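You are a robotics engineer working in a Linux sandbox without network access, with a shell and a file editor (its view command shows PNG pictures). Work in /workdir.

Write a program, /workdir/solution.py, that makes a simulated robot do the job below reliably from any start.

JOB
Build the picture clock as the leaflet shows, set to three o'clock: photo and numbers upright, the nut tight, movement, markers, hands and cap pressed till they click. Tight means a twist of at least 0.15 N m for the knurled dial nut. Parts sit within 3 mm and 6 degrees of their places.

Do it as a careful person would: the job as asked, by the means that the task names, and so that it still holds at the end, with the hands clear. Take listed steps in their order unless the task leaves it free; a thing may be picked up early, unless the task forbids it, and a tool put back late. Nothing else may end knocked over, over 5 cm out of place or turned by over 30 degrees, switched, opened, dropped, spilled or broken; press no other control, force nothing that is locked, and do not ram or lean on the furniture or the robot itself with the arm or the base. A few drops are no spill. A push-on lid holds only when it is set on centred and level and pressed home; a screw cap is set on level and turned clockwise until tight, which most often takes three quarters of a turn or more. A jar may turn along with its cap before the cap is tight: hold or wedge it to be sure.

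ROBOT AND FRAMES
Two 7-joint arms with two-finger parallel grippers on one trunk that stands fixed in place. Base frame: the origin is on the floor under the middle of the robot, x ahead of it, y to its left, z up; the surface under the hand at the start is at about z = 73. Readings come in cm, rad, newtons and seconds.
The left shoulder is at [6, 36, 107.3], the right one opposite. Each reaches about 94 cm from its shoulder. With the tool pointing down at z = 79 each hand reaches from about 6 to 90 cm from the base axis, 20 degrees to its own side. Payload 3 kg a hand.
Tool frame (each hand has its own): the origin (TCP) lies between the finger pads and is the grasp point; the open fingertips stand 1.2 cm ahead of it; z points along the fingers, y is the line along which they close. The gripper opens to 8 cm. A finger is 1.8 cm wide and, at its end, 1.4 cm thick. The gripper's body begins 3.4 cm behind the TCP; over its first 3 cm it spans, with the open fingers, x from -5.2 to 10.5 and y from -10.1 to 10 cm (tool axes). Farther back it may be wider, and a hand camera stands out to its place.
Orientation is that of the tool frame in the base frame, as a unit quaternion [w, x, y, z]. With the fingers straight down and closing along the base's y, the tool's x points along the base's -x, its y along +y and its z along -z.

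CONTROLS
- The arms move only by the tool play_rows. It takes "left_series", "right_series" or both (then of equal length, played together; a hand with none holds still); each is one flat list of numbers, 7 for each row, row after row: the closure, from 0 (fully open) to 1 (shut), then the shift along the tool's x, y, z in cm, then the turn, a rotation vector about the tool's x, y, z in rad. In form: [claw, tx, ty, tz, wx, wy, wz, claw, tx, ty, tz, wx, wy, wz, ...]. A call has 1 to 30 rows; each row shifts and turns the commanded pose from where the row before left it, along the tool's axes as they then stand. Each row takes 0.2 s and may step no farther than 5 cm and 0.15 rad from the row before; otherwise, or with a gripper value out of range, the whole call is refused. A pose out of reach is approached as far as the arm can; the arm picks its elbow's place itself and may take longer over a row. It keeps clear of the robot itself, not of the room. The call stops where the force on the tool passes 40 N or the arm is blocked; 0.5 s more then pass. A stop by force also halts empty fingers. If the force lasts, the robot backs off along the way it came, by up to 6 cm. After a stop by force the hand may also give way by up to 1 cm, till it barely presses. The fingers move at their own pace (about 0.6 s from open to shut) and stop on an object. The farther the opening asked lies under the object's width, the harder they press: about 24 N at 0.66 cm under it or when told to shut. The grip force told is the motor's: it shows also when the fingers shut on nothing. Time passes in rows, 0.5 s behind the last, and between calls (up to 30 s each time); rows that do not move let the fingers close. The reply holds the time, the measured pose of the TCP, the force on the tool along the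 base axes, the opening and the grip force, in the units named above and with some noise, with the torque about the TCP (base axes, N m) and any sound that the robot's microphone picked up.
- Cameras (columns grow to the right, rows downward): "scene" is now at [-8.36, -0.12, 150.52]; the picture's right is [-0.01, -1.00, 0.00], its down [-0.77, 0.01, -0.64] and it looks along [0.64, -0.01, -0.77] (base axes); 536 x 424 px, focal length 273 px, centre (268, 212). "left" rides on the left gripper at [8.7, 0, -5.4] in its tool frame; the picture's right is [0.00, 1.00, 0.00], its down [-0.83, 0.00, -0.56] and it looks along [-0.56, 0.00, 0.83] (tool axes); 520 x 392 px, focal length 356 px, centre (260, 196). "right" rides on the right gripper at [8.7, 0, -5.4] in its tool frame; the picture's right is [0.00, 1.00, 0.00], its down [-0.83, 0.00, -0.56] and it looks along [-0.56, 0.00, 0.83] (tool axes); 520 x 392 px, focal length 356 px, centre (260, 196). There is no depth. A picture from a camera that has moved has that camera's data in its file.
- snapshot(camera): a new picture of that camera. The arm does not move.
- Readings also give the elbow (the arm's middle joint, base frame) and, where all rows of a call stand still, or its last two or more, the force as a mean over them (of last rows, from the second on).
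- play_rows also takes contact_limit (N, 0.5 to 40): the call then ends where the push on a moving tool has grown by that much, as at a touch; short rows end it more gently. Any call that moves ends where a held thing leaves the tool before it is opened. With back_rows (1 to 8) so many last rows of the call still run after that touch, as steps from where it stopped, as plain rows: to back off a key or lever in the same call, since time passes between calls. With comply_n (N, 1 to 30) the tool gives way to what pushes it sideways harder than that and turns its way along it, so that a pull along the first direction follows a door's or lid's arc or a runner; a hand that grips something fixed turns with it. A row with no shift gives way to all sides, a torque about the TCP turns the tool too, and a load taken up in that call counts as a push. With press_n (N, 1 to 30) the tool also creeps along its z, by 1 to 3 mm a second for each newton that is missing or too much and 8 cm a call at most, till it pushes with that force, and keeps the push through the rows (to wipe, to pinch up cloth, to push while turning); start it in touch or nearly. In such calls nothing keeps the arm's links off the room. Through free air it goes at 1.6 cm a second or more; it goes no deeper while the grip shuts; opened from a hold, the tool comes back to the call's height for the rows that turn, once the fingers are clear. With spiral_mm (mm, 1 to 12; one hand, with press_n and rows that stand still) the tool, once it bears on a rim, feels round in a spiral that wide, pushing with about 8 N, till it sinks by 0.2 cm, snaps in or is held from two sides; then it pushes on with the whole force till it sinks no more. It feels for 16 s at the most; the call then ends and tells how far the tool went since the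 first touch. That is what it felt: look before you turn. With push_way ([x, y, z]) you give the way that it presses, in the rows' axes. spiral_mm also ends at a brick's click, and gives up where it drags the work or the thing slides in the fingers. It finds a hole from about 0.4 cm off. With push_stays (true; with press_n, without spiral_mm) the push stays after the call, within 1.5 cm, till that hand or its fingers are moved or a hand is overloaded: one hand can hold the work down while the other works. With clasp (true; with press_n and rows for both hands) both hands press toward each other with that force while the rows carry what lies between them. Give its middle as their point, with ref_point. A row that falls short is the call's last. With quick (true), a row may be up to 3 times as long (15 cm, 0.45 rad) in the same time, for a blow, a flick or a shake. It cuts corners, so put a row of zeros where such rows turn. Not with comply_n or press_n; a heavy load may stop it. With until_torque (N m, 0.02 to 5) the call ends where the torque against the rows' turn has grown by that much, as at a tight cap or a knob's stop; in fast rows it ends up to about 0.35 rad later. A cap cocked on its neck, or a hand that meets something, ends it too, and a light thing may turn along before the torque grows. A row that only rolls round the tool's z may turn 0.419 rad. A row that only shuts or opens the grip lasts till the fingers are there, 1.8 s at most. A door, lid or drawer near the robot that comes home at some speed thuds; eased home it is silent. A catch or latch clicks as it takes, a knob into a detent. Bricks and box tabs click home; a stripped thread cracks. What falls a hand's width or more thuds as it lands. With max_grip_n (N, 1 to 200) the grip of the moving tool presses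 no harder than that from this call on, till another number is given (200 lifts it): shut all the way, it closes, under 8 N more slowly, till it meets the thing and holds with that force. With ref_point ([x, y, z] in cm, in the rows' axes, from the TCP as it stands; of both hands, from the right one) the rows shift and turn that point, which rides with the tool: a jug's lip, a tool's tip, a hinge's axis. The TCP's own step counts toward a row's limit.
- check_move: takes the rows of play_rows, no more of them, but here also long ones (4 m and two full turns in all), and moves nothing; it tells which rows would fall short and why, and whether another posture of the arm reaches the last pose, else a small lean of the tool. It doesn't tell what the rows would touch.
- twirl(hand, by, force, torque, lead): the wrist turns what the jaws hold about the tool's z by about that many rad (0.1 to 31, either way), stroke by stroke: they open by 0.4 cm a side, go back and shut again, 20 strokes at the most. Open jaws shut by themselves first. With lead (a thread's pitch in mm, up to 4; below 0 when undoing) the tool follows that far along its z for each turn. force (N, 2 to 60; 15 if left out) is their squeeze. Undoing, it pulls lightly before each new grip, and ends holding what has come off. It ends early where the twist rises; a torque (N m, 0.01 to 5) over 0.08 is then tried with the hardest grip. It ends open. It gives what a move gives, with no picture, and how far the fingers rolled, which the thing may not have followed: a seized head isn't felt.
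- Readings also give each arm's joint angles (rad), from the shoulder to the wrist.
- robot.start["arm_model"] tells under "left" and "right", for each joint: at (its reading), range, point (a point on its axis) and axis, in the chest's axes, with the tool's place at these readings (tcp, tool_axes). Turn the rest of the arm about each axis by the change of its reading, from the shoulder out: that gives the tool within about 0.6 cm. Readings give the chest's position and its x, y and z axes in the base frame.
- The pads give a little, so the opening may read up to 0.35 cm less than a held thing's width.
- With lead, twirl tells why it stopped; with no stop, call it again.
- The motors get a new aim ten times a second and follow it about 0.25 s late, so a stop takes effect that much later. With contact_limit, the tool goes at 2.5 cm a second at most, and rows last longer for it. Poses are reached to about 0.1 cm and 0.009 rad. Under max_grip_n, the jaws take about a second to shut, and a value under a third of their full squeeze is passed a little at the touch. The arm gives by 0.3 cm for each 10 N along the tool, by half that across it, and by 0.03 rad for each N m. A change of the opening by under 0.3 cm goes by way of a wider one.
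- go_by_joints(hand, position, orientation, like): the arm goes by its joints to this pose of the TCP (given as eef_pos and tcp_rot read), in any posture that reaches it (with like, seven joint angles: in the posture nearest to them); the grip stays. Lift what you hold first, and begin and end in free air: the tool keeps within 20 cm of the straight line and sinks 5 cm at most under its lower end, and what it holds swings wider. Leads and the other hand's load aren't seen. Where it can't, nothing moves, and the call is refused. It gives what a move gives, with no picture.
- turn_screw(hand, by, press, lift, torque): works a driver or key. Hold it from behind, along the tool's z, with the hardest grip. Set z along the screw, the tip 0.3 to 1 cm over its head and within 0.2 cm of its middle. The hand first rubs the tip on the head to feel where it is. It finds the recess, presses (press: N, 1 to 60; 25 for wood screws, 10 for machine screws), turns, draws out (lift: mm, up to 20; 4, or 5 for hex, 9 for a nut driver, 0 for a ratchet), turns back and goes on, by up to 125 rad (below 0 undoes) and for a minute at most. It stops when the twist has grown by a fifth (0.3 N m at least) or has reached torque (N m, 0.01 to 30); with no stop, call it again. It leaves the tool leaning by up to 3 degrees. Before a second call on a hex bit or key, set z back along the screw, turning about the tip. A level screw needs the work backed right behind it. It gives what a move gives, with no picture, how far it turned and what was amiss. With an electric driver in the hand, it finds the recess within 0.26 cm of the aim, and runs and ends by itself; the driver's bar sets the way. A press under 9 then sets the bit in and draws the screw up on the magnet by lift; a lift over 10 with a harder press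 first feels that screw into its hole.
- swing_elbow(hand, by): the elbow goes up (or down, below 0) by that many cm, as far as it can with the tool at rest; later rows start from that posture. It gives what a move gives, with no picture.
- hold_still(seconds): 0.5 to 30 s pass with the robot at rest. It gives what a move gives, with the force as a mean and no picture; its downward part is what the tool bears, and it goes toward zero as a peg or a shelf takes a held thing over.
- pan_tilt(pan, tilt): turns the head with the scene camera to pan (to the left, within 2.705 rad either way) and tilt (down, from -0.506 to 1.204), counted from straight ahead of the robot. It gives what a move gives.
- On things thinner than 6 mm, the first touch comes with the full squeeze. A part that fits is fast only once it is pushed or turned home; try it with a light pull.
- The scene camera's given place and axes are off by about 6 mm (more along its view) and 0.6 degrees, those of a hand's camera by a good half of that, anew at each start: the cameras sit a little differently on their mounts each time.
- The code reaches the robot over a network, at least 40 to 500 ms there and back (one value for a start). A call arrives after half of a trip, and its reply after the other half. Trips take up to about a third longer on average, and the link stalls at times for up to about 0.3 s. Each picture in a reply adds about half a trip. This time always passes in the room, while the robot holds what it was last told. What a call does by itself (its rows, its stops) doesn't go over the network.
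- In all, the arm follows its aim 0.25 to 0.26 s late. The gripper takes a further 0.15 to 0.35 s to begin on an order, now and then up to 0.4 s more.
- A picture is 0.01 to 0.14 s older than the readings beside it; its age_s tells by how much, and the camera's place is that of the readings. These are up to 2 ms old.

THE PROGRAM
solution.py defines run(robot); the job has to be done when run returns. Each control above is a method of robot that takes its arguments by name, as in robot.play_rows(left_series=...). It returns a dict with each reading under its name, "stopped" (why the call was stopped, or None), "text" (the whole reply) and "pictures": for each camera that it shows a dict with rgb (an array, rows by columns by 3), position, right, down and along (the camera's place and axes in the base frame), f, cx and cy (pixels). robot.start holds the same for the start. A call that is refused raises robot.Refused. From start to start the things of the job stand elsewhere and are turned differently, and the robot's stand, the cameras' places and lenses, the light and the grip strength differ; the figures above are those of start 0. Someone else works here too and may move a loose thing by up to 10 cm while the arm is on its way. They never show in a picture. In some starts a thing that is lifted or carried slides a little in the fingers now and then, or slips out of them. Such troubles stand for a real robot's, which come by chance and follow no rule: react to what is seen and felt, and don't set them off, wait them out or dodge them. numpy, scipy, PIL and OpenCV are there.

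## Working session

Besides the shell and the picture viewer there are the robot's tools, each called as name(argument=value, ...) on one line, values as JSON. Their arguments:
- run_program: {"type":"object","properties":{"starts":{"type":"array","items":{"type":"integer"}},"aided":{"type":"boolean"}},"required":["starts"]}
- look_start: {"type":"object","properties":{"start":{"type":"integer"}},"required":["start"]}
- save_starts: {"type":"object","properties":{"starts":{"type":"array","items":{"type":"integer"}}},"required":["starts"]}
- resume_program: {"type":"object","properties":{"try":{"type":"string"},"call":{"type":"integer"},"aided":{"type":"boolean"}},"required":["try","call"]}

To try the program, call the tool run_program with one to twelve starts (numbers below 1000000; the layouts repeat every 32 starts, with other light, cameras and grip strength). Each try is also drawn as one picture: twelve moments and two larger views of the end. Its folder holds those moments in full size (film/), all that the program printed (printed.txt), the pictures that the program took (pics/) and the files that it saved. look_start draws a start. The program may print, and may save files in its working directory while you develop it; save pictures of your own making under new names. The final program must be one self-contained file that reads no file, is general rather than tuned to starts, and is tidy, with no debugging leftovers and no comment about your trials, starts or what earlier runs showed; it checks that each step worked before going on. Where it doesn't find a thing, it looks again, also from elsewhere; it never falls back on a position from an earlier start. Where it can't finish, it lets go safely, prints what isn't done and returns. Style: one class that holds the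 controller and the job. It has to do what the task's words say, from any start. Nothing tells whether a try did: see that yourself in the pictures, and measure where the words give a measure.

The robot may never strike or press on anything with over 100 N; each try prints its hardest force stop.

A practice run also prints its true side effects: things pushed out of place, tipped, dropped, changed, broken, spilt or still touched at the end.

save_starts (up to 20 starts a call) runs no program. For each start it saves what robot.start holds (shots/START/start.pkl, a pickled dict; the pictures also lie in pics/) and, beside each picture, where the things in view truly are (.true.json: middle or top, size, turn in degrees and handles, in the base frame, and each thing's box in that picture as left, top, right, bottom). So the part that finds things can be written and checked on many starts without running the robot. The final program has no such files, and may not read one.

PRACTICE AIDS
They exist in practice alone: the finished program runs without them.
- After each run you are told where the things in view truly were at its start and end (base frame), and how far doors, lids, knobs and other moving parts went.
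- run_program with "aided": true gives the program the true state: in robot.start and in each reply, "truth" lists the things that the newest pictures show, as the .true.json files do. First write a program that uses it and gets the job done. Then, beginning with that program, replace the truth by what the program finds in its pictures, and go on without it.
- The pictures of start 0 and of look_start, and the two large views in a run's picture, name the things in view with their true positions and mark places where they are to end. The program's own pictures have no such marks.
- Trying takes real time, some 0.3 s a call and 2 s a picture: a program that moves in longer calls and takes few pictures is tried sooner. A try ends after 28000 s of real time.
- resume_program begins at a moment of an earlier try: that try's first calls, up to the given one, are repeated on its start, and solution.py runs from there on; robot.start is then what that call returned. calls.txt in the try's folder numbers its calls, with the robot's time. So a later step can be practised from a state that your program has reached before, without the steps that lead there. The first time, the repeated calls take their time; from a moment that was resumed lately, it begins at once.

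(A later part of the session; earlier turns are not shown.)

run_program(starts=[321,322,323,324,325,326,327,328,329,330,331])

```text
start 321: the program ran to its end; ended at 1236 s after 744 calls; force stops 0; side effects: none; picture: runs/043_start321/film.png
truly, at the start (base frame, cm): square clock case middle [70.7, -13.1, 74.8], turned -91.0 degrees; lake photo dial middle [69.0, -31.5, 73.7], turned -92.0 degrees; clock movement middle [61.6, -44.7, 76.1], turned -75.0 degrees; knurled dial nut middle [79.8, -33.6, 73.4], turned 18.0 degrees; number twelve tile middle [46.9, 16.6, 73.8], turned -57.0 degrees; number three tile middle [54.7, 7.7, 73.8], turned -166.0 degrees; number six tile middle [51.4, -22.1, 73.8], turned -21.0 degrees; number nine tile middle [52.9, -12.5, 73.8], turned 106.0 degrees; round hour stud middle [64.9, 0.9, 73.8], turned 0.0 degrees; round hour stud middle [48.6, -16.1, 73.8], turned 114.0 degrees; round hour stud middle [71.1, 28.2, 73.8], turned -78.0 degrees; round hour stud middle [79.0, 25.2, 73.8], turned 4.0 degrees; round hour stud middle [71.5, 26.6, 73.8], turned 146.0 degrees; round hour stud middle [61.2, 27.3, 73.8], turned 54.0 degrees; short hour hand middle [73.1, -55.9, 73.4], turned 8.0 degrees; long minute hand middle [76.0, -44.0, 73.4], turned -49.0 degrees
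truly, at the end (base frame, cm): square clock case middle [70.2, -13.6, 74.8], turned -91.0 degrees; lake photo dial middle [68.9, -13.6, 76.0], turned -91.0 degrees; clock movement middle [68.2, -13.6, 76.7], turned -91.0 degrees; knurled dial nut middle [68.9, -13.6, 77.1], turned 35.0 degrees; number twelve tile middle [76.7, -13.8, 76.7], turned -91.0 degrees; number three tile middle [68.7, -21.4, 76.7], turned -91.0 degrees; number six tile middle [61.1, -13.4, 76.7], turned -91.0 degrees; number nine tile middle [69.0, -5.8, 76.7], turned -90.0 degrees; round hour stud middle [61.2, -8.9, 76.7], turned -17.0 degrees; round hour stud middle [76.6, -18.3, 76.7], turned 50.0 degrees; round hour stud middle [73.2, -21.5, 76.7], turned 96.0 degrees; round hour stud middle [73.5, -5.9, 76.7], turned 160.0 degrees; round hour stud middle [61.0, -17.9, 76.7], turned -98.0 degrees; round hour stud middle [76.8, -9.3, 76.7], turned -57.0 degrees; round hour stud middle [64.5, -5.7, 76.7], turned 120.0 degrees; round hour stud middle [64.2, -21.3, 76.7], turned -54.0 degrees
The clock is built and set to three o'clock.

start 322: the program ran to its end; ended at 1315 s after 700 calls; force stops 0; side effects: none; picture: runs/043_start322/film.png
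truly, at the start (base frame, cm): square clock case middle [69.3, -3.0, 74.8], turned -90.0 degrees; lake photo dial middle [53.3, -22.9, 73.7], turned -71.0 degrees; clock movement middle [88.1, -40.5, 76.1], turned 3.0 degrees; knurled dial nut middle [78.3, -21.3, 73.4], turned 69.0 degrees; number twelve tile middle [65.4, 9.8, 73.9], turned 26.0 degrees; number three tile middle [41.9, 10.1, 73.8], turned 24.0 degrees; number six tile middle [47.8, 16.5, 73.8], turned 150.0 degrees; number nine tile middle [79.7, 16.2, 73.8], turned 164.0 degrees; round hour stud middle [78.1, 23.6, 73.8], turned 159.0 degrees; round hour stud middle [77.2, 12.1, 73.8], turned 170.0 degrees; round hour stud middle [71.4, 36.5, 73.8], turned -99.0 degrees; round hour stud middle [87.8, 30.0, 73.8], turned 105.0 degrees; short hour hand middle [73.9, -31.1, 73.4], turned -56.0 degrees; long minute hand middle [62.5, -36.7, 73.4], turned -106.0 degrees; domed center cap middle [73.4, -18.4, 73.6], turned -176.0 degrees; marker rack middle [66.0, 22.5, 73.8], turned -90.0 degrees
truly, at the end (base frame, cm): square clock case middle [68.9, -3.1, 74.8], turned -90.0 degrees; lake photo dial middle [67.6, -3.1, 76.0], turned -90.0 degrees; clock movement middle [67.0, -3.1, 76.7], turned -90.0 degrees; knurled dial nut middle [67.7, -3.1, 77.1], turned 149.0 degrees; number twelve tile middle [43.5, -0.3, 73.9], turned -75.0 degrees; number three tile middle [67.7, -10.9, 76.7], turned -90.0 degrees; number six tile middle [59.9, -3.1, 76.7], turned -91.0 degrees; number nine tile middle [67.7, 4.7, 76.7], turned -90.0 degrees; round hour stud middle [47.7, 21.3, 73.8], turned -23.0 degrees; round hour stud middle [42.8, 15.9, 73.8], turned -4.0 degrees; round hour stud middle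 [44.7, 25.8, 73.8], turned -56.0 degrees; short hour hand middle [73.9, -31.1, 73.4], turned -56.0 degrees; long minute hand middle [62.5, -36.7, 73.4], turned -106.0 degrees; domed center cap middle [73.4, -18.4, 73.6], turned -176.0 degrees; candle cup middle [57.0, 39.5, 74.7], turned -90.0 degrees; round foot middle [57.0, 47.5, 73.9], turned -90.0 degrees
Gave up on tile 12: its part is not to be found within reach. Not done: tile 12, stud 1, stud 2, stud 3, stud 4, stud 5, stud 6, stud 7, stud 8, hour hand, minute hand, cap.

start 323: the program ran to its end; ended at 1276 s after 731 calls; force stops 0; side effects: none; picture: runs/043_start323/film.png
truly, at the start (base frame, cm): square clock case middle [70.4, -17.2, 74.8], turned -91.0 degrees; lake photo dial middle [83.5, -53.0, 73.7], turned -45.0 degrees; clock movement middle [55.3, -34.9, 76.1], turned 74.0 degrees; knurled dial nut middle [62.4, -32.2, 73.4], turned 5.0 degrees; number twelve tile middle [63.1, 20.3, 73.8], turned -25.0 degrees; number three tile middle [45.8, 16.7, 73.8], turned -132.0 degrees; number six tile middle [51.9, -15.9, 73.8], turned 88.0 degrees; number nine tile middle [53.5, -8.2, 73.8], turned 65.0 degrees; round hour stud middle [82.1, 2.3, 73.8], turned 62.0 degrees; round hour stud middle [51.3, 7.6, 73.8], turned 162.0 degrees; round hour stud middle [60.4, 15.6, 74.7], turned 1.0 degrees; round hour stud middle [61.8, -6.1, 73.8], turned 145.0 degrees; round hour stud middle [45.8, -3.9, 73.8], turned 79.0 degrees; round hour stud middle [81.2, -4.3, 73.8], turned 177.0 degrees; round hour stud middle [76.0, 9.1, 73.8], turned -68.0 degrees; short hour hand middle [68.6, -46.2, 73.4], turned -6.0 degrees
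truly, at the end (base frame, cm): square clock case middle [70.0, -17.2, 74.8], turned -91.0 degrees; lake photo dial middle [68.7, -17.2, 76.0], turned -91.0 degrees; knurled dial nut middle [68.7, -17.2, 77.1], turned 12.0 degrees; number twelve tile middle [76.5, -17.3, 76.7], turned -91.0 degrees; number three tile middle [68.6, -25.0, 76.7], turned -91.0 degrees; number six tile middle [60.9, -17.1, 76.7], turned -91.0 degrees; number nine tile middle [68.8, -9.4, 76.7], turned -91.0 degrees; round hour stud middle [76.5, -21.8, 76.7], turned -3.0 degrees; round hour stud middle [61.0, -12.6, 76.7], turned -14.0 degrees; round hour stud middle [73.1, -25.1, 76.7], turned 100.0 degrees; round hour stud middle [64.3, -9.4, 76.7], turned 136.0 degrees; round hour stud middle [64.1, -25.0, 76.7], turned 77.0 degrees; round hour stud middle [60.9, -21.6, 76.7], turned -94.0 degrees; round hour stud middle [73.3, -9.5, 76.7], turned -143.0 degrees; short hour hand middle [68.7, -18.9, 78.0], turned -90.0 degrees; long minute hand middle [71.4, -17.3, 78.9], turned -91.0 degrees
The clock is built and set to three o'clock.

start 324: the program ran to its end; ended at 1276 s after 713 calls; force stops 0; side effects: none; picture: runs/043_start324/film.png
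truly, at the start (base frame, cm): square clock case middle [64.6, -2.7, 74.8], turned -89.0 degrees; lake photo dial middle [46.6, -23.6, 73.7], turned -19.0 degrees; clock movement middle [46.1, -45.9, 76.1], turned -30.0 degrees; knurled dial nut middle [60.1, -20.8, 73.4], turned -115.0 degrees; number twelve tile middle [47.0, 18.6, 73.8], turned 53.0 degrees; number three tile middle [41.9, 1.9, 73.8], turned 1.0 degrees; number six tile middle [38.2, 12.8, 73.8], turned 58.0 degrees; number nine tile middle [36.4, 6.7, 73.8], turned -45.0 degrees; round hour stud middle [74.8, 18.3, 73.8], turned -142.0 degrees; round hour stud middle [75.8, 38.8, 73.8], turned 61.0 degrees; round hour stud middle [74.9, 26.9, 73.8], turned -131.0 degrees; round hour stud middle [74.9, 13.5, 73.8], turned 165.0 degrees; short hour hand middle [64.6, -44.4, 73.4], turned -30.0 degrees; long minute hand middle [87.7, -28.5, 73.4], turned -172.0 degrees; domed center cap middle [69.9, -33.4, 73.6], turned -146.0 degrees; short candle middle [61.0, 39.5, 77.4], turned -90.0 degrees
truly, at the end (base frame, cm): square clock case middle [64.2, -2.6, 74.8], turned -89.0 degrees; lake photo dial middle [62.9, -2.5, 76.0], turned -90.0 degrees; clock movement middle [62.2, -2.6, 76.7], turned -89.0 degrees; knurled dial nut middle [62.9, -2.6, 77.1], turned -95.0 degrees; number twelve tile middle [70.7, -2.5, 76.7], turned -89.0 degrees; number three tile middle [63.0, -10.4, 76.7], turned -89.0 degrees; number six tile middle [55.1, -2.7, 76.7], turned -90.0 degrees; number nine tile middle [62.9, 5.2, 76.7], turned -89.0 degrees; round hour stud middle [55.2, -7.2, 76.7], turned 130.0 degrees; round hour stud middle [67.4, 5.3, 76.7], turned -117.0 degrees; round hour stud middle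 [70.8, -7.0, 76.7], turned 0.0 degrees; round hour stud middle [70.7, 2.0, 76.7], turned -136.0 degrees; round hour stud middle [67.5, -10.3, 76.7], turned -148.0 degrees; round hour stud middle [58.5, -10.4, 76.7], turned 153.0 degrees; short hour hand middle [63.0, -4.2, 78.0], turned -87.0 degrees; long minute hand middle [65.6, -2.6, 78.9], turned -90.0 degrees
The clock is built and set to three o'clock.

start 325: the program ran to its end; ended at 1123 s after 698 calls; force stops 0; side effects: none; picture: runs/043_start325/film.png
truly, at the start (base frame, cm): square clock case middle [43.3, -8.5, 74.8], turned 105.0 degrees; lake photo dial middle [72.4, -8.5, 73.7], turned 25.0 degrees; clock movement middle [85.8, -45.5, 76.1], turned 27.0 degrees; knurled dial nut middle [54.3, -26.4, 73.4], turned -17.0 degrees; number twelve tile middle [80.3, 10.7, 73.8], turned -21.0 degrees; number three tile middle [80.1, 34.4, 73.8], turned 100.0 degrees; number six tile middle [89.7, 11.6, 73.8], turned -36.0 degrees; number nine tile middle [83.6, 17.0, 73.8], turned -36.0 degrees; round hour stud middle [85.7, 26.1, 73.8], turned -100.0 degrees; round hour stud middle [69.1, 1.7, 73.8], turned -149.0 degrees; round hour stud middle [78.4, 1.8, 73.8], turned 96.0 degrees; round hour stud middle [62.1, -0.1, 73.8], turned 9.0 degrees; round hour stud middle [61.6, -9.8, 73.8], turned 96.0 degrees; short hour hand middle [77.8, -37.7, 73.4], turned 165.0 degrees; long minute hand middle [63.3, -25.7, 73.4], turned -176.0 degrees; domed center cap middle [54.7, -46.8, 73.6], turned 145.0 degrees
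truly, at the end (base frame, cm): square clock case middle [42.7, -8.7, 74.8], turned 104.0 degrees; lake photo dial middle [43.9, -8.4, 76.0], turned 104.0 degrees; clock movement middle [44.7, -8.2, 76.7], turned 103.0 degrees; knurled dial nut middle [44.0, -8.4, 77.1], turned 69.0 degrees; number twelve tile middle [36.4, -10.3, 76.7], turned 104.0 degrees; number three tile middle [42.1, -0.8, 76.7], turned 104.0 degrees; number six tile middle [51.6, -6.5, 76.7], turned 104.0 degrees; number nine tile middle [45.9, -16.0, 76.7], turned 104.0 degrees; round hour stud middle [50.5, -2.1, 76.7], turned 111.0 degrees; round hour stud middle [50.2, -14.9, 76.7], turned 123.0 degrees; round hour stud middle [52.6, -10.9, 76.7], turned -43.0 degrees; round hour stud middle [37.7, -1.9, 76.7], turned -91.0 degrees; round hour stud middle [46.5, 0.3, 76.7], turned -11.0 degrees; round hour stud middle [37.5, -14.6, 76.7], turned 112.0 degrees; round hour stud middle [41.5, -17.0, 76.7], turned 170.0 degrees; round hour stud middle [35.3, -5.9, 76.7], turned 79.0 degrees
The clock is built and set to three o'clock.

start 326: the program ran to its end; ended at 1425 s after 855 calls; force stops 1, the hardest at 40 N; side effects: none; picture: runs/043_start326/film.png
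truly, at the start (base frame, cm): square clock case middle [66.4, -13.5, 74.8], turned -91.0 degrees; lake photo dial middle [39.9, -18.3, 73.7], turned 70.0 degrees; clock movement middle [68.4, -33.7, 76.1], turned 171.0 degrees; knurled dial nut middle [81.2, -27.4, 73.4], turned -101.0 degrees; number twelve tile middle [52.8, 0.2, 73.9], turned 63.0 degrees; number three tile middle [44.3, 12.3, 73.8], turned -62.0 degrees; number six tile middle [47.2, 3.3, 73.8], turned -93.0 degrees; number nine tile middle [75.0, 2.3, 73.8], turned -101.0 degrees; round hour stud middle [73.7, 18.1, 73.8], turned -120.0 degrees; round hour stud middle [77.8, 11.1, 73.8], turned 73.0 degrees; round hour stud middle [50.9, -10.2, 73.8], turned 95.0 degrees; round hour stud middle [70.6, 3.0, 73.8], turned -155.0 degrees; round hour stud middle [73.0, 12.1, 73.8], turned 32.0 degrees; short hour hand middle [82.0, -34.5, 73.4], turned 92.0 degrees; long minute hand middle [57.8, -43.0, 73.4], turned -178.0 degrees; domed center cap middle [73.9, -49.0, 73.6], turned 139.0 degrees
truly, at the end (base frame, cm): square clock case middle [65.9, -13.1, 74.8], turned -94.0 degrees; lake photo dial middle [64.6, -12.9, 76.0], turned -94.0 degrees; clock movement middle [63.9, -12.9, 76.7], turned -94.0 degrees; knurled dial nut middle [64.6, -13.0, 77.1], turned -129.0 degrees; number twelve tile middle [72.4, -13.5, 76.7], turned -94.0 degrees; number three tile middle [64.1, -20.8, 76.7], turned -94.0 degrees; number six tile middle [56.8, -12.5, 76.7], turned -94.0 degrees; number nine tile middle [65.1, -5.2, 76.7], turned -94.0 degrees; round hour stud middle [68.6, -21.1, 76.7], turned 162.0 degrees; round hour stud middle [56.6, -16.9, 76.7], turned 100.0 degrees; round hour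 stud middle [72.1, -18.0, 76.7], turned -128.0 degrees; round hour stud middle [57.1, -8.0, 76.7], turned 32.0 degrees; round hour stud middle [72.7, -9.0, 76.7], turned 71.0 degrees; round hour stud middle [69.6, -5.5, 76.7], turned 64.0 degrees; round hour stud middle [60.7, -4.9, 76.7], turned -171.0 degrees; round hour stud middle [59.6, -20.5, 76.7], turned -102.0 degrees
The clock is built and set to three o'clock.

start 327: the program ran to its end; ended at 1641 s after 870 calls; force stops 0; side effects: none; picture: runs/043_start327/film.png
truly, at the start (base frame, cm): square clock case middle [70.3, -15.8, 74.8], turned -92.0 degrees; lake photo dial middle [41.8, -37.1, 73.7], turned 89.0 degrees; clock movement middle [69.3, -51.3, 76.1], turned -135.0 degrees; knurled dial nut middle [50.7, -26.5, 73.4], turned -66.0 degrees; number twelve tile middle [50.0, 14.0, 73.8], turned -10.0 degrees; number three tile middle [77.9, 23.8, 73.8], turned -111.0 degrees; number six tile middle [65.2, -1.7, 73.8], turned -54.0 degrees; number nine tile middle [51.5, -10.4, 73.8], turned 54.0 degrees; short hour hand middle [79.2, -55.0, 73.4], turned 128.0 degrees; long minute hand middle [71.3, -39.5, 73.4], turned 130.0 degrees; domed center cap middle [80.0, -36.0, 73.6], turned -67.0 degrees; drip pan middle [57.0, 54.5, 73.5], turned -90.0 degrees; finial foot middle [57.0, 45.5, 73.9], turned -90.0 degrees; round foot middle [57.0, 37.5, 73.9], turned -90.0 degrees; ball bead middle [66.0, 45.5, 74.4], turned -90.0 degrees; three-rod base middle [70.0, 66.5, 82.0], turned -90.0 degrees
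truly, at the end (base frame, cm): square clock case middle [69.9, -16.4, 74.8], turned -94.0 degrees; lake photo dial middle [68.6, -16.3, 76.0], turned -94.0 degrees; knurled dial nut middle [68.7, -16.3, 77.1], turned -170.0 degrees; number twelve tile middle [76.4, -16.9, 76.7], turned -94.0 degrees; number three tile middle [68.1, -24.1, 76.7], turned -94.0 degrees; number six tile middle [60.9, -15.7, 76.7], turned -94.0 degrees; number nine tile middle [69.2, -8.5, 76.7], turned -93.0 degrees; round hour stud middle [60.6, -20.2, 76.7], turned 26.0 degrees; round hour stud middle [64.7, -8.2, 76.7], turned -70.0 degrees; round hour stud middle [76.1, -21.4, 76.7], turned 153.0 degrees; round hour stud middle [61.2, -11.3, 76.7], turned -1.0 degrees; round hour stud middle [72.6, -24.4, 76.7], turned 99.0 degrees; round hour stud middle [73.7, -8.9, 76.7], turned 164.0 degrees; round hour stud middle [63.6, -23.8, 76.7], turned -162.0 degrees; short hour hand middle [68.5, -18.0, 78.0], turned -94.0 degrees; long minute hand middle [71.3, -16.5, 78.9], turned -94.0 degrees
The clock is built and set to three o'clock.

start 328: the program ran to its end; ended at 1418 s after 776 calls; force stops 0; side effects: none; picture: runs/043_start328/film.png
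truly, at the start (base frame, cm): square clock case middle [69.3, -3.0, 74.8], turned -90.0 degrees; lake photo dial middle [69.6, -27.7, 73.7], turned -29.0 degrees; clock movement middle [86.4, -36.9, 76.1], turned -166.0 degrees; knurled dial nut middle [66.4, -39.6, 73.4], turned -76.0 degrees; number twelve tile middle [52.1, 3.4, 73.8], turned 160.0 degrees; number three tile middle [75.6, 28.5, 73.9], turned -113.0 degrees; number six tile middle [52.7, 24.6, 73.8], turned -88.0 degrees; number nine tile middle [78.1, 18.2, 73.8], turned 99.0 degrees; round hour stud middle [77.9, 10.2, 73.8], turned -93.0 degrees; round hour stud middle [46.8, 7.4, 73.8], turned 41.0 degrees; round hour stud middle [81.1, 28.9, 73.8], turned 25.0 degrees; round hour stud middle [61.3, 35.1, 73.8], turned 54.0 degrees; round hour stud middle [54.0, 14.3, 73.8], turned -91.0 degrees; round hour stud middle [85.5, 33.5, 73.8], turned 127.0 degrees; round hour stud middle [70.3, 39.5, 73.8], turned -150.0 degrees; short hour hand middle [47.2, -14.2, 73.4], turned -142.0 degrees
truly, at the end (base frame, cm): square clock case middle [69.0, -3.1, 74.8], turned -91.0 degrees; lake photo dial middle [67.6, -3.1, 76.0], turned -91.0 degrees; knurled dial nut middle [67.7, -3.1, 77.1], turned 4.0 degrees; number twelve tile middle [75.5, -3.2, 76.7], turned -91.0 degrees; number three tile middle [67.5, -10.9, 76.7], turned -91.0 degrees; number six tile middle [59.9, -2.9, 76.7], turned -91.0 degrees; number nine tile middle [67.8, 4.7, 76.7], turned -91.0 degrees; round hour stud middle [63.0, -10.8, 76.7], turned -104.0 degrees; round hour stud middle [75.6, 1.3, 76.7], turned 112.0 degrees; round hour stud middle [72.0, -11.0, 76.7], turned -22.0 degrees; round hour stud middle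 [75.4, -7.7, 76.7], turned -35.0 degrees; round hour stud middle [59.8, -7.4, 76.7], turned 113.0 degrees; short hour hand middle [67.6, -4.8, 78.0], turned -91.0 degrees; long minute hand middle [70.3, -3.1, 78.9], turned -91.0 degrees; domed center cap middle [67.7, -3.1, 79.9], turned 178.0 degrees; candle cup middle [57.0, 39.5, 74.7], turned -90.0 degrees
The clock is built and set to three o'clock.

start 329: the program ran to its end; ended at 1438 s after 724 calls; force stops 0; side effects: none; picture: runs/043_start329/film.png
truly, at the start (base frame, cm): square clock case middle [69.3, -13.0, 74.8], turned -90.0 degrees; lake photo dial middle [71.6, -54.8, 73.7], turned -33.0 degrees; clock movement middle [59.0, -49.8, 76.1], turned 6.0 degrees; knurled dial nut middle [74.4, -42.9, 73.4], turned 48.0 degrees; number twelve tile middle [54.3, 23.2, 73.8], turned -157.0 degrees; number three tile middle [79.1, 5.2, 73.8], turned -153.0 degrees; number six tile middle [81.4, 0.0, 73.8], turned 174.0 degrees; number nine tile middle [49.1, -14.1, 73.8], turned -89.0 degrees; round hour stud middle [83.2, 26.4, 73.8], turned 22.0 degrees; round hour stud middle [65.0, 25.9, 73.8], turned -165.0 degrees; round hour stud middle [81.3, 18.8, 73.8], turned 27.0 degrees; round hour stud middle [52.5, -18.0, 73.8], turned 180.0 degrees; round hour stud middle [73.4, -0.3, 73.8], turned -79.0 degrees; short hour hand middle [91.6, -36.6, 73.4], turned 18.0 degrees; long minute hand middle [54.0, -28.3, 73.4], turned -139.0 degrees; domed center cap middle [72.1, -27.3, 73.6], turned -98.0 degrees
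truly, at the end (base frame, cm): square clock case middle [69.1, -13.4, 74.8], turned -90.0 degrees; lake photo dial middle [67.8, -13.4, 76.0], turned -90.0 degrees; clock movement middle [67.1, -13.4, 76.7], turned -90.0 degrees; knurled dial nut middle [67.8, -13.4, 77.1], turned 62.0 degrees; number twelve tile middle [75.6, -13.4, 76.7], turned -91.0 degrees; number three tile middle [67.7, -21.2, 76.7], turned -90.0 degrees; number six tile middle [60.0, -13.4, 76.7], turned -90.0 degrees; number nine tile middle [67.8, -5.6, 76.7], turned -91.0 degrees; round hour stud middle [72.3, -5.6, 76.7], turned -24.0 degrees; round hour stud middle [60.0, -8.9, 76.7], turned 148.0 degrees; round hour stud middle [75.6, -17.9, 76.7], turned 98.0 degrees; round hour stud middle [63.3, -5.6, 76.7], turned 11.0 degrees; round hour stud middle [72.2, -21.2, 76.7], turned 98.0 degrees; round hour stud middle [60.0, -17.9, 76.7], turned 34.0 degrees; round hour stud middle [63.2, -21.2, 76.7], turned 118.0 degrees; round hour stud middle [75.6, -8.9, 76.7], turned -110.0 degrees
The clock is built and set to three o'clock.

start 330: the program ran to its end; ended at 1253 s after 731 calls; force stops 0; side effects: none; picture: runs/043_start330/film.png
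truly, at the start (base frame, cm): square clock case middle [64.3, 7.0, 74.8], turned -90.0 degrees; lake photo dial middle [67.9, -14.1, 73.7], turned 162.0 degrees; clock movement middle [48.3, -20.9, 76.1], turned -30.0 degrees; knurled dial nut middle [37.9, -24.1, 73.4], turned 104.0 degrees; number twelve tile middle [84.6, 31.5, 73.8], turned -20.0 degrees; number three tile middle [60.7, 20.1, 73.9], turned 163.0 degrees; number six tile middle [44.5, 5.3, 73.8], turned 39.0 degrees; number nine tile middle [74.6, 45.5, 73.8], turned 179.0 degrees; round hour stud middle [82.6, 36.6, 73.8], turned 15.0 degrees; round hour stud middle [72.3, 23.6, 73.8], turned 53.0 degrees; round hour stud middle [54.2, 18.4, 73.8], turned 143.0 degrees; round hour stud middle [75.8, 31.7, 73.8], turned 31.0 degrees; round hour stud middle [48.0, 16.7, 73.8], turned 84.0 degrees; short hour hand middle [72.5, -33.1, 73.4], turned 56.0 degrees; long minute hand middle [61.5, -28.2, 73.4], turned 68.0 degrees; marker rack middle [61.0, 32.5, 73.8], turned -90.0 degrees
truly, at the end (base frame, cm): square clock case middle [63.7, 7.0, 74.8], turned -92.0 degrees; lake photo dial middle [62.4, 7.0, 76.0], turned -92.0 degrees; knurled dial nut middle [62.4, 7.0, 77.1], turned 3.0 degrees; number twelve tile middle [70.2, 6.8, 76.7], turned -92.0 degrees; number three tile middle [62.2, -0.8, 76.7], turned -91.0 degrees; number six tile middle [54.6, 7.2, 76.7], turned -91.0 degrees; round hour stud middle [57.7, -0.7, 76.7], turned 39.0 degrees; round hour stud middle [66.7, -0.9, 76.7], turned -90.0 degrees; round hour stud middle [70.1, 2.3, 76.7], turned 82.0 degrees; short hour hand middle [62.3, 5.3, 78.0], turned -93.0 degrees; long minute hand middle [65.0, 6.9, 78.9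], turned -92.0 degrees; domed center cap middle [62.4, 7.0, 79.9], turned 44.0 degrees; candle cup middle [52.0, 49.5, 74.7], turned -90.0 degrees; short candle middle [61.0, 49.5, 77.4], turned -90.0 degrees; marker rack middle [61.0, 32.5, 73.8], turned -90.0 degrees; round foot middle [52.0, 57.5, 73.9], turned -90.0 degrees
The clock is built and set to three o'clock.

start 331: the program ran to its end; ended at 1264 s after 791 calls; force stops 0; side effects: none; picture: runs/043_start331/film.png
truly, at the start (base frame, cm): square clock case middle [68.9, -31.2, 74.8], turned -180.0 degrees; lake photo dial middle [51.1, -63.8, 73.7], turned -126.0 degrees; clock movement middle [73.8, -58.1, 76.1], turned 22.0 degrees; knurled dial nut middle [58.1, -49.5, 73.4], turned 173.0 degrees; number twelve tile middle [52.6, 12.4, 73.8], turned 52.0 degrees; number three tile middle [84.3, -2.0, 73.8], turned 10.0 degrees; number six tile middle [77.7, 8.8, 73.8], turned -104.0 degrees; number nine tile middle [45.9, -12.5, 73.8], turned 5.0 degrees; round hour stud middle [70.3, -13.9, 73.8], turned 65.0 degrees; round hour stud middle [53.9, -38.3, 73.8], turned -23.0 degrees; round hour stud middle [80.0, 15.6, 73.8], turned 98.0 degrees; round hour stud middle [59.6, -14.7, 73.8], turned 91.0 degrees; round hour stud middle [67.9, -11.7, 73.8], turned -77.0 degrees; round hour stud middle [50.2, -16.1, 73.8], turned -9.0 degrees; short hour hand middle [46.5, -37.8, 73.4], turned 168.0 degrees; long minute hand middle [48.0, -23.1, 73.4], turned -91.0 degrees
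truly, at the end (base frame, cm): square clock case middle [68.3, -31.6, 74.8], turned -180.0 degrees; lake photo dial middle [68.3, -30.4, 76.0], turned -180.0 degrees; knurled dial nut middle [68.3, -30.3, 77.1], turned 153.0 degrees; number twelve tile middle [68.3, -38.1, 76.7], turned -179.0 degrees; number three tile middle [60.5, -30.4, 76.7], turned -179.0 degrees; number six tile middle [68.3, -22.5, 76.7], turned 180.0 degrees; number nine tile middle [76.1, -30.3, 76.7], turned -180.0 degrees; round hour stud middle [72.8, -38.1, 76.7], turned -9.0 degrees; round hour stud middle [60.5, -25.9, 76.7], turned 37.0 degrees; round hour stud middle [63.8, -38.2, 76.7], turned -145.0 degrees; round hour stud middle [76.1, -25.8, 76.7], turned 41.0 degrees; round hour stud middle [76.1, -34.8, 76.7], turned 77.0 degrees; round hour stud middle [60.5, -34.9, 76.7], turned -151.0 degrees; round hour stud middle [72.8, -22.5, 76.7], turned 131.0 degrees; round hour stud middle [63.8, -22.6, 76.7], turned 5.0 degrees; short hour hand middle [66.7, -30.3, 78.0], turned -180.0 degrees
The clock is built and set to three o'clock.
```

```bash
cd /workdir; awk '/STEP tile 12/{f=1} f' runs/043_start322/log.txt | grep -v "go_by_joints\|calib" | cut -c1-420 | head -120
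```

```text
 331    602 STEP tile 12 real 717 cpu 44
 335    610   choose tile12[65.08 10.34 73.44 h25.8 l48.7] m0.65 left    ROUGH cost 14.8 open 4.0 [65.49 9.49 74.35 y-79 p0] -> [43.15 -0.41 74.35 y-169 p0]
 338    616     play_rows {'contact_limit': 5} pos [65.5, 9.54, 76.97] F [-0.1, -0.6, 0.3] w 4.01 
 339    616   inspect True tile12[65.14 10.40 73.44 h26.1 l48.7] m0.63 d[0.06 0.06 0.  ] r[-0.   -0.    0.34] 
 343    622     play_rows {'contact_limit': 4} pos [65.57, 9.49, 74.6] F [0.0, 0.3, 0.0] w 4.01 
 348    627   picked w True 2.6 bend [0.61] [0.291, 0.764, 0.131, 1.777, -0.166, 0.616, -0.852]
 348    627   lay [44.00 0.00 73.44 h-64.2 l48.7]
 350    638     play_rows {'contact_limit': 2} pos [43.23, -0.48, 75.95] F [0.5, -0.1, -0.7] w 2.59 
 351    641     play_rows {'contact_limit': 2} pos [43.29, -0.52, 74.28] F [-1.0, 0.6, 0.4] w 2.59 stopped in row 13 (left hand): the force on the tool changed by as much as was asked; the commanded pose now l
 354    645 STEP tile 12 real 764 cpu 46
 354    645   search [43.28 -0.53 74.17]
 360    653     new ['tile12[44.14 -0.13 73.31 h-75.2 l48.3] m0.55'] gone []
 366    690   sure tile12[44.14 -0.13 73.31 h-75.2 l48.3] m0.55 -> tile12[44.14 -0.13 73.31 h-75.2 l48.3] m0.55 
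 366    690   search [ 23.19 -12.8   73.8 ]
 374    707     new [] gone ['movement[22.49 -12.80 73.00 h89.9 l0.0] m0.38']
 374    707   search [ 84.9  -12.47  73.4 ]
 383    723     new [] gone []
 383    723   search [68.06 64.2  73.8 ]
 392    740     new [] gone []
 392    740   search [ 93.88 -18.87  73.8 ]
 401    757     new [] gone []
 401    757   search [57.18 39.36 73.4 ]
 410    774     new [] gone []
 410    774   search [ 25.72 -23.08  73.4 ]
 418    789     new [] gone []
 418    789   search [79.  -3.6]
 427    806     new [] gone ['cap[73.38 -18.39 73.00 h-1.1 l0.0] m0.65']
 427    806   search [32.4 44. ]
 438    828     new [] gone []
 438    828   search [32.4 -9. ]
 446    844     new [] gone []
 446    844   search [32.4 15.2]
 456    863     new [] gone []
 456    863 SURVEY
 500    932   case [67.63 -3.06 73.00 h-90.1 l0.0] rack [66.01 22.51 73.00 h-90.0 l0.0] cpu 25
 500    932     minute[59.90 -35.95 73.00 h-106.5 l0.0] m0.78
 500    932     hour[72.83 -29.74 73.00 h-55.5 l0.0] m0.78
 500    932     stud[77.24 12.09 73.00 h-1.9 l0.0] m0.64
 500    932     stud[78.10 23.61 73.00 h1.9 l0.0] m0.62
 500    932     stud[47.73 21.27 73.00 h0.6 l0.0] m0.58
 500    932     stud[55.80 32.48 73.00 h1.2 l0.0] m0.59
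 500    932     cap[71.48 36.52 73.00 h-1.9 l0.0] m0.58
 500    932     stud[44.66 25.83 73.00 h-1.8 l0.0] m0.57
 500    932     stud[42.81 15.93 73.00 h0.3 l0.0] m0.54
 500    932     stud[87.80 30.04 73.00 h1.6 l0.0] m0.53
 500    932     tile12[44.14 -0.13 73.31 h-75.2 l48.3] m0.55
 500    932     candle[75.02 39.46 73.00 h0.0 l0.0] m0.75
 500    932     candle[66.01 39.48 73.00 h0.0 l0.0] m0.78
 500    932     cap[73.38 -18.35 73.00 h-1.2 l0.0] m0.58
 508    975   sure tile12[44.14 -0.13 73.31 h-75.2 l48.3] m0.55 -> tile12[44.14 -0.13 73.31 h-75.2 l48.3] m0.55 
 508    975   search [73.48 -8.8  76.1 ]
 516    992     new [] gone []
 516    992   search [85.07 -5.36 73.4 ]
 522    997     new [] gone []
 522    997   search [25.64 12.59 74.27]
 528   1014     new [] gone []
 528   1014   search [67.28 -0.4  76.1 ]
 534   1023     new [] gone []
 534   1023   search [84.97  5.95 73.4 ]
 543   1037     new [] gone []
 543   1037   search [ 84.75 -17.87  73.4 ]
 552   1058     new [] gone []
 552   1058   search [78.8 -3.8]
 560   1072     new [] gone []
 560   1072   search [74.4 22.6]
 569   1087     new [] gone []
 569   1087   search [76.2 40. ]
 575   1094     new [] gone []
 575   1094 SURVEY
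 619   1130   case [67.61 -3.06 73.00 h-90.1 l0.0] rack [66.01 22.51 73.00 h-90.0 l0.0] cpu 15
 619   1130     minute[59.90 -35.95 73.00 h-106.5 l0.0] m0.78
 619   1130     hour[72.83 -29.74 73.00 h-55.5 l0.0] m0.78
 619   1130     stud[77.24 12.09 73.00 h-1.9 l0.0] m0.64
 619   1130     stud[78.10 23.61 73.00 h1.9 l0.0] m0.62
 619   1130     stud[47.73 21.27 73.00 h0.6 l0.0] m0.58
 619   1130     stud[55.80 32.48 73.00 h1.2 l0.0] m0.59
 619   1130     cap[71.48 36.52 73.00 h-1.9 l0.0] m0.58
 619   1130     stud[44.66 25.83 73.00 h-1.8 l0.0] m0.57
 619   1130     stud[42.81 15.93 73.00 h0.3 l0.0] m0.54
 619   1130     stud[87.80 30.04 73.00 h1.6 l0.0] m0.53
 619   1130     tile12[44.14 -0.13 73.31 h-75.2 l48.3] m0.55
 619   1130     cap[73.38 -18.35 73.00 h-1.2 l0.0] m0.58
 619   1130     candle[75.02 39.48 73.00 h0.0 l0.0] m0.77
 619   1130     candle[66.00 39.49 73.00 h0.0 l0.0] m0.79
 627   1172   sure tile12[44.14 -0.13 73.31 h-75.2 l48.3] m0.55 -> tile12[44.14 -0.13 73.31 h-75.2 l48.3] m0.55 
 627   1172   search [73.02 -7.82 76.1 ]
 635   1190     new [] gone []
 635   1190   search [66.88 62.29 74.26]
 644   1204     new [] gone []
 644   1204   search [ 84.9  -13.71  73.4 ]
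 653   1219     new [] gone []
 653   1219   search [34.  43.6]
 664   1241     new [] gone []
 664   1241   search [33.8 -7.2]
 672   1255     new [] gone []
 672   1255   search [33.8 17. ]
 682   1271     new [] gone []
 682   1271   search [ 33.4 -27.2]
 693   1293     new [] gone []
 693   1293 !! Gave up on tile 12: its part is not to be found within reach. Not done: tile 12, stud 1, stud 2, stud 3, stud 4, stud 5, stud 6, stud 7, stud 8, hour hand, minute hand, cap.
 700   1315 END 264 MB real 1705 cpu 342
```

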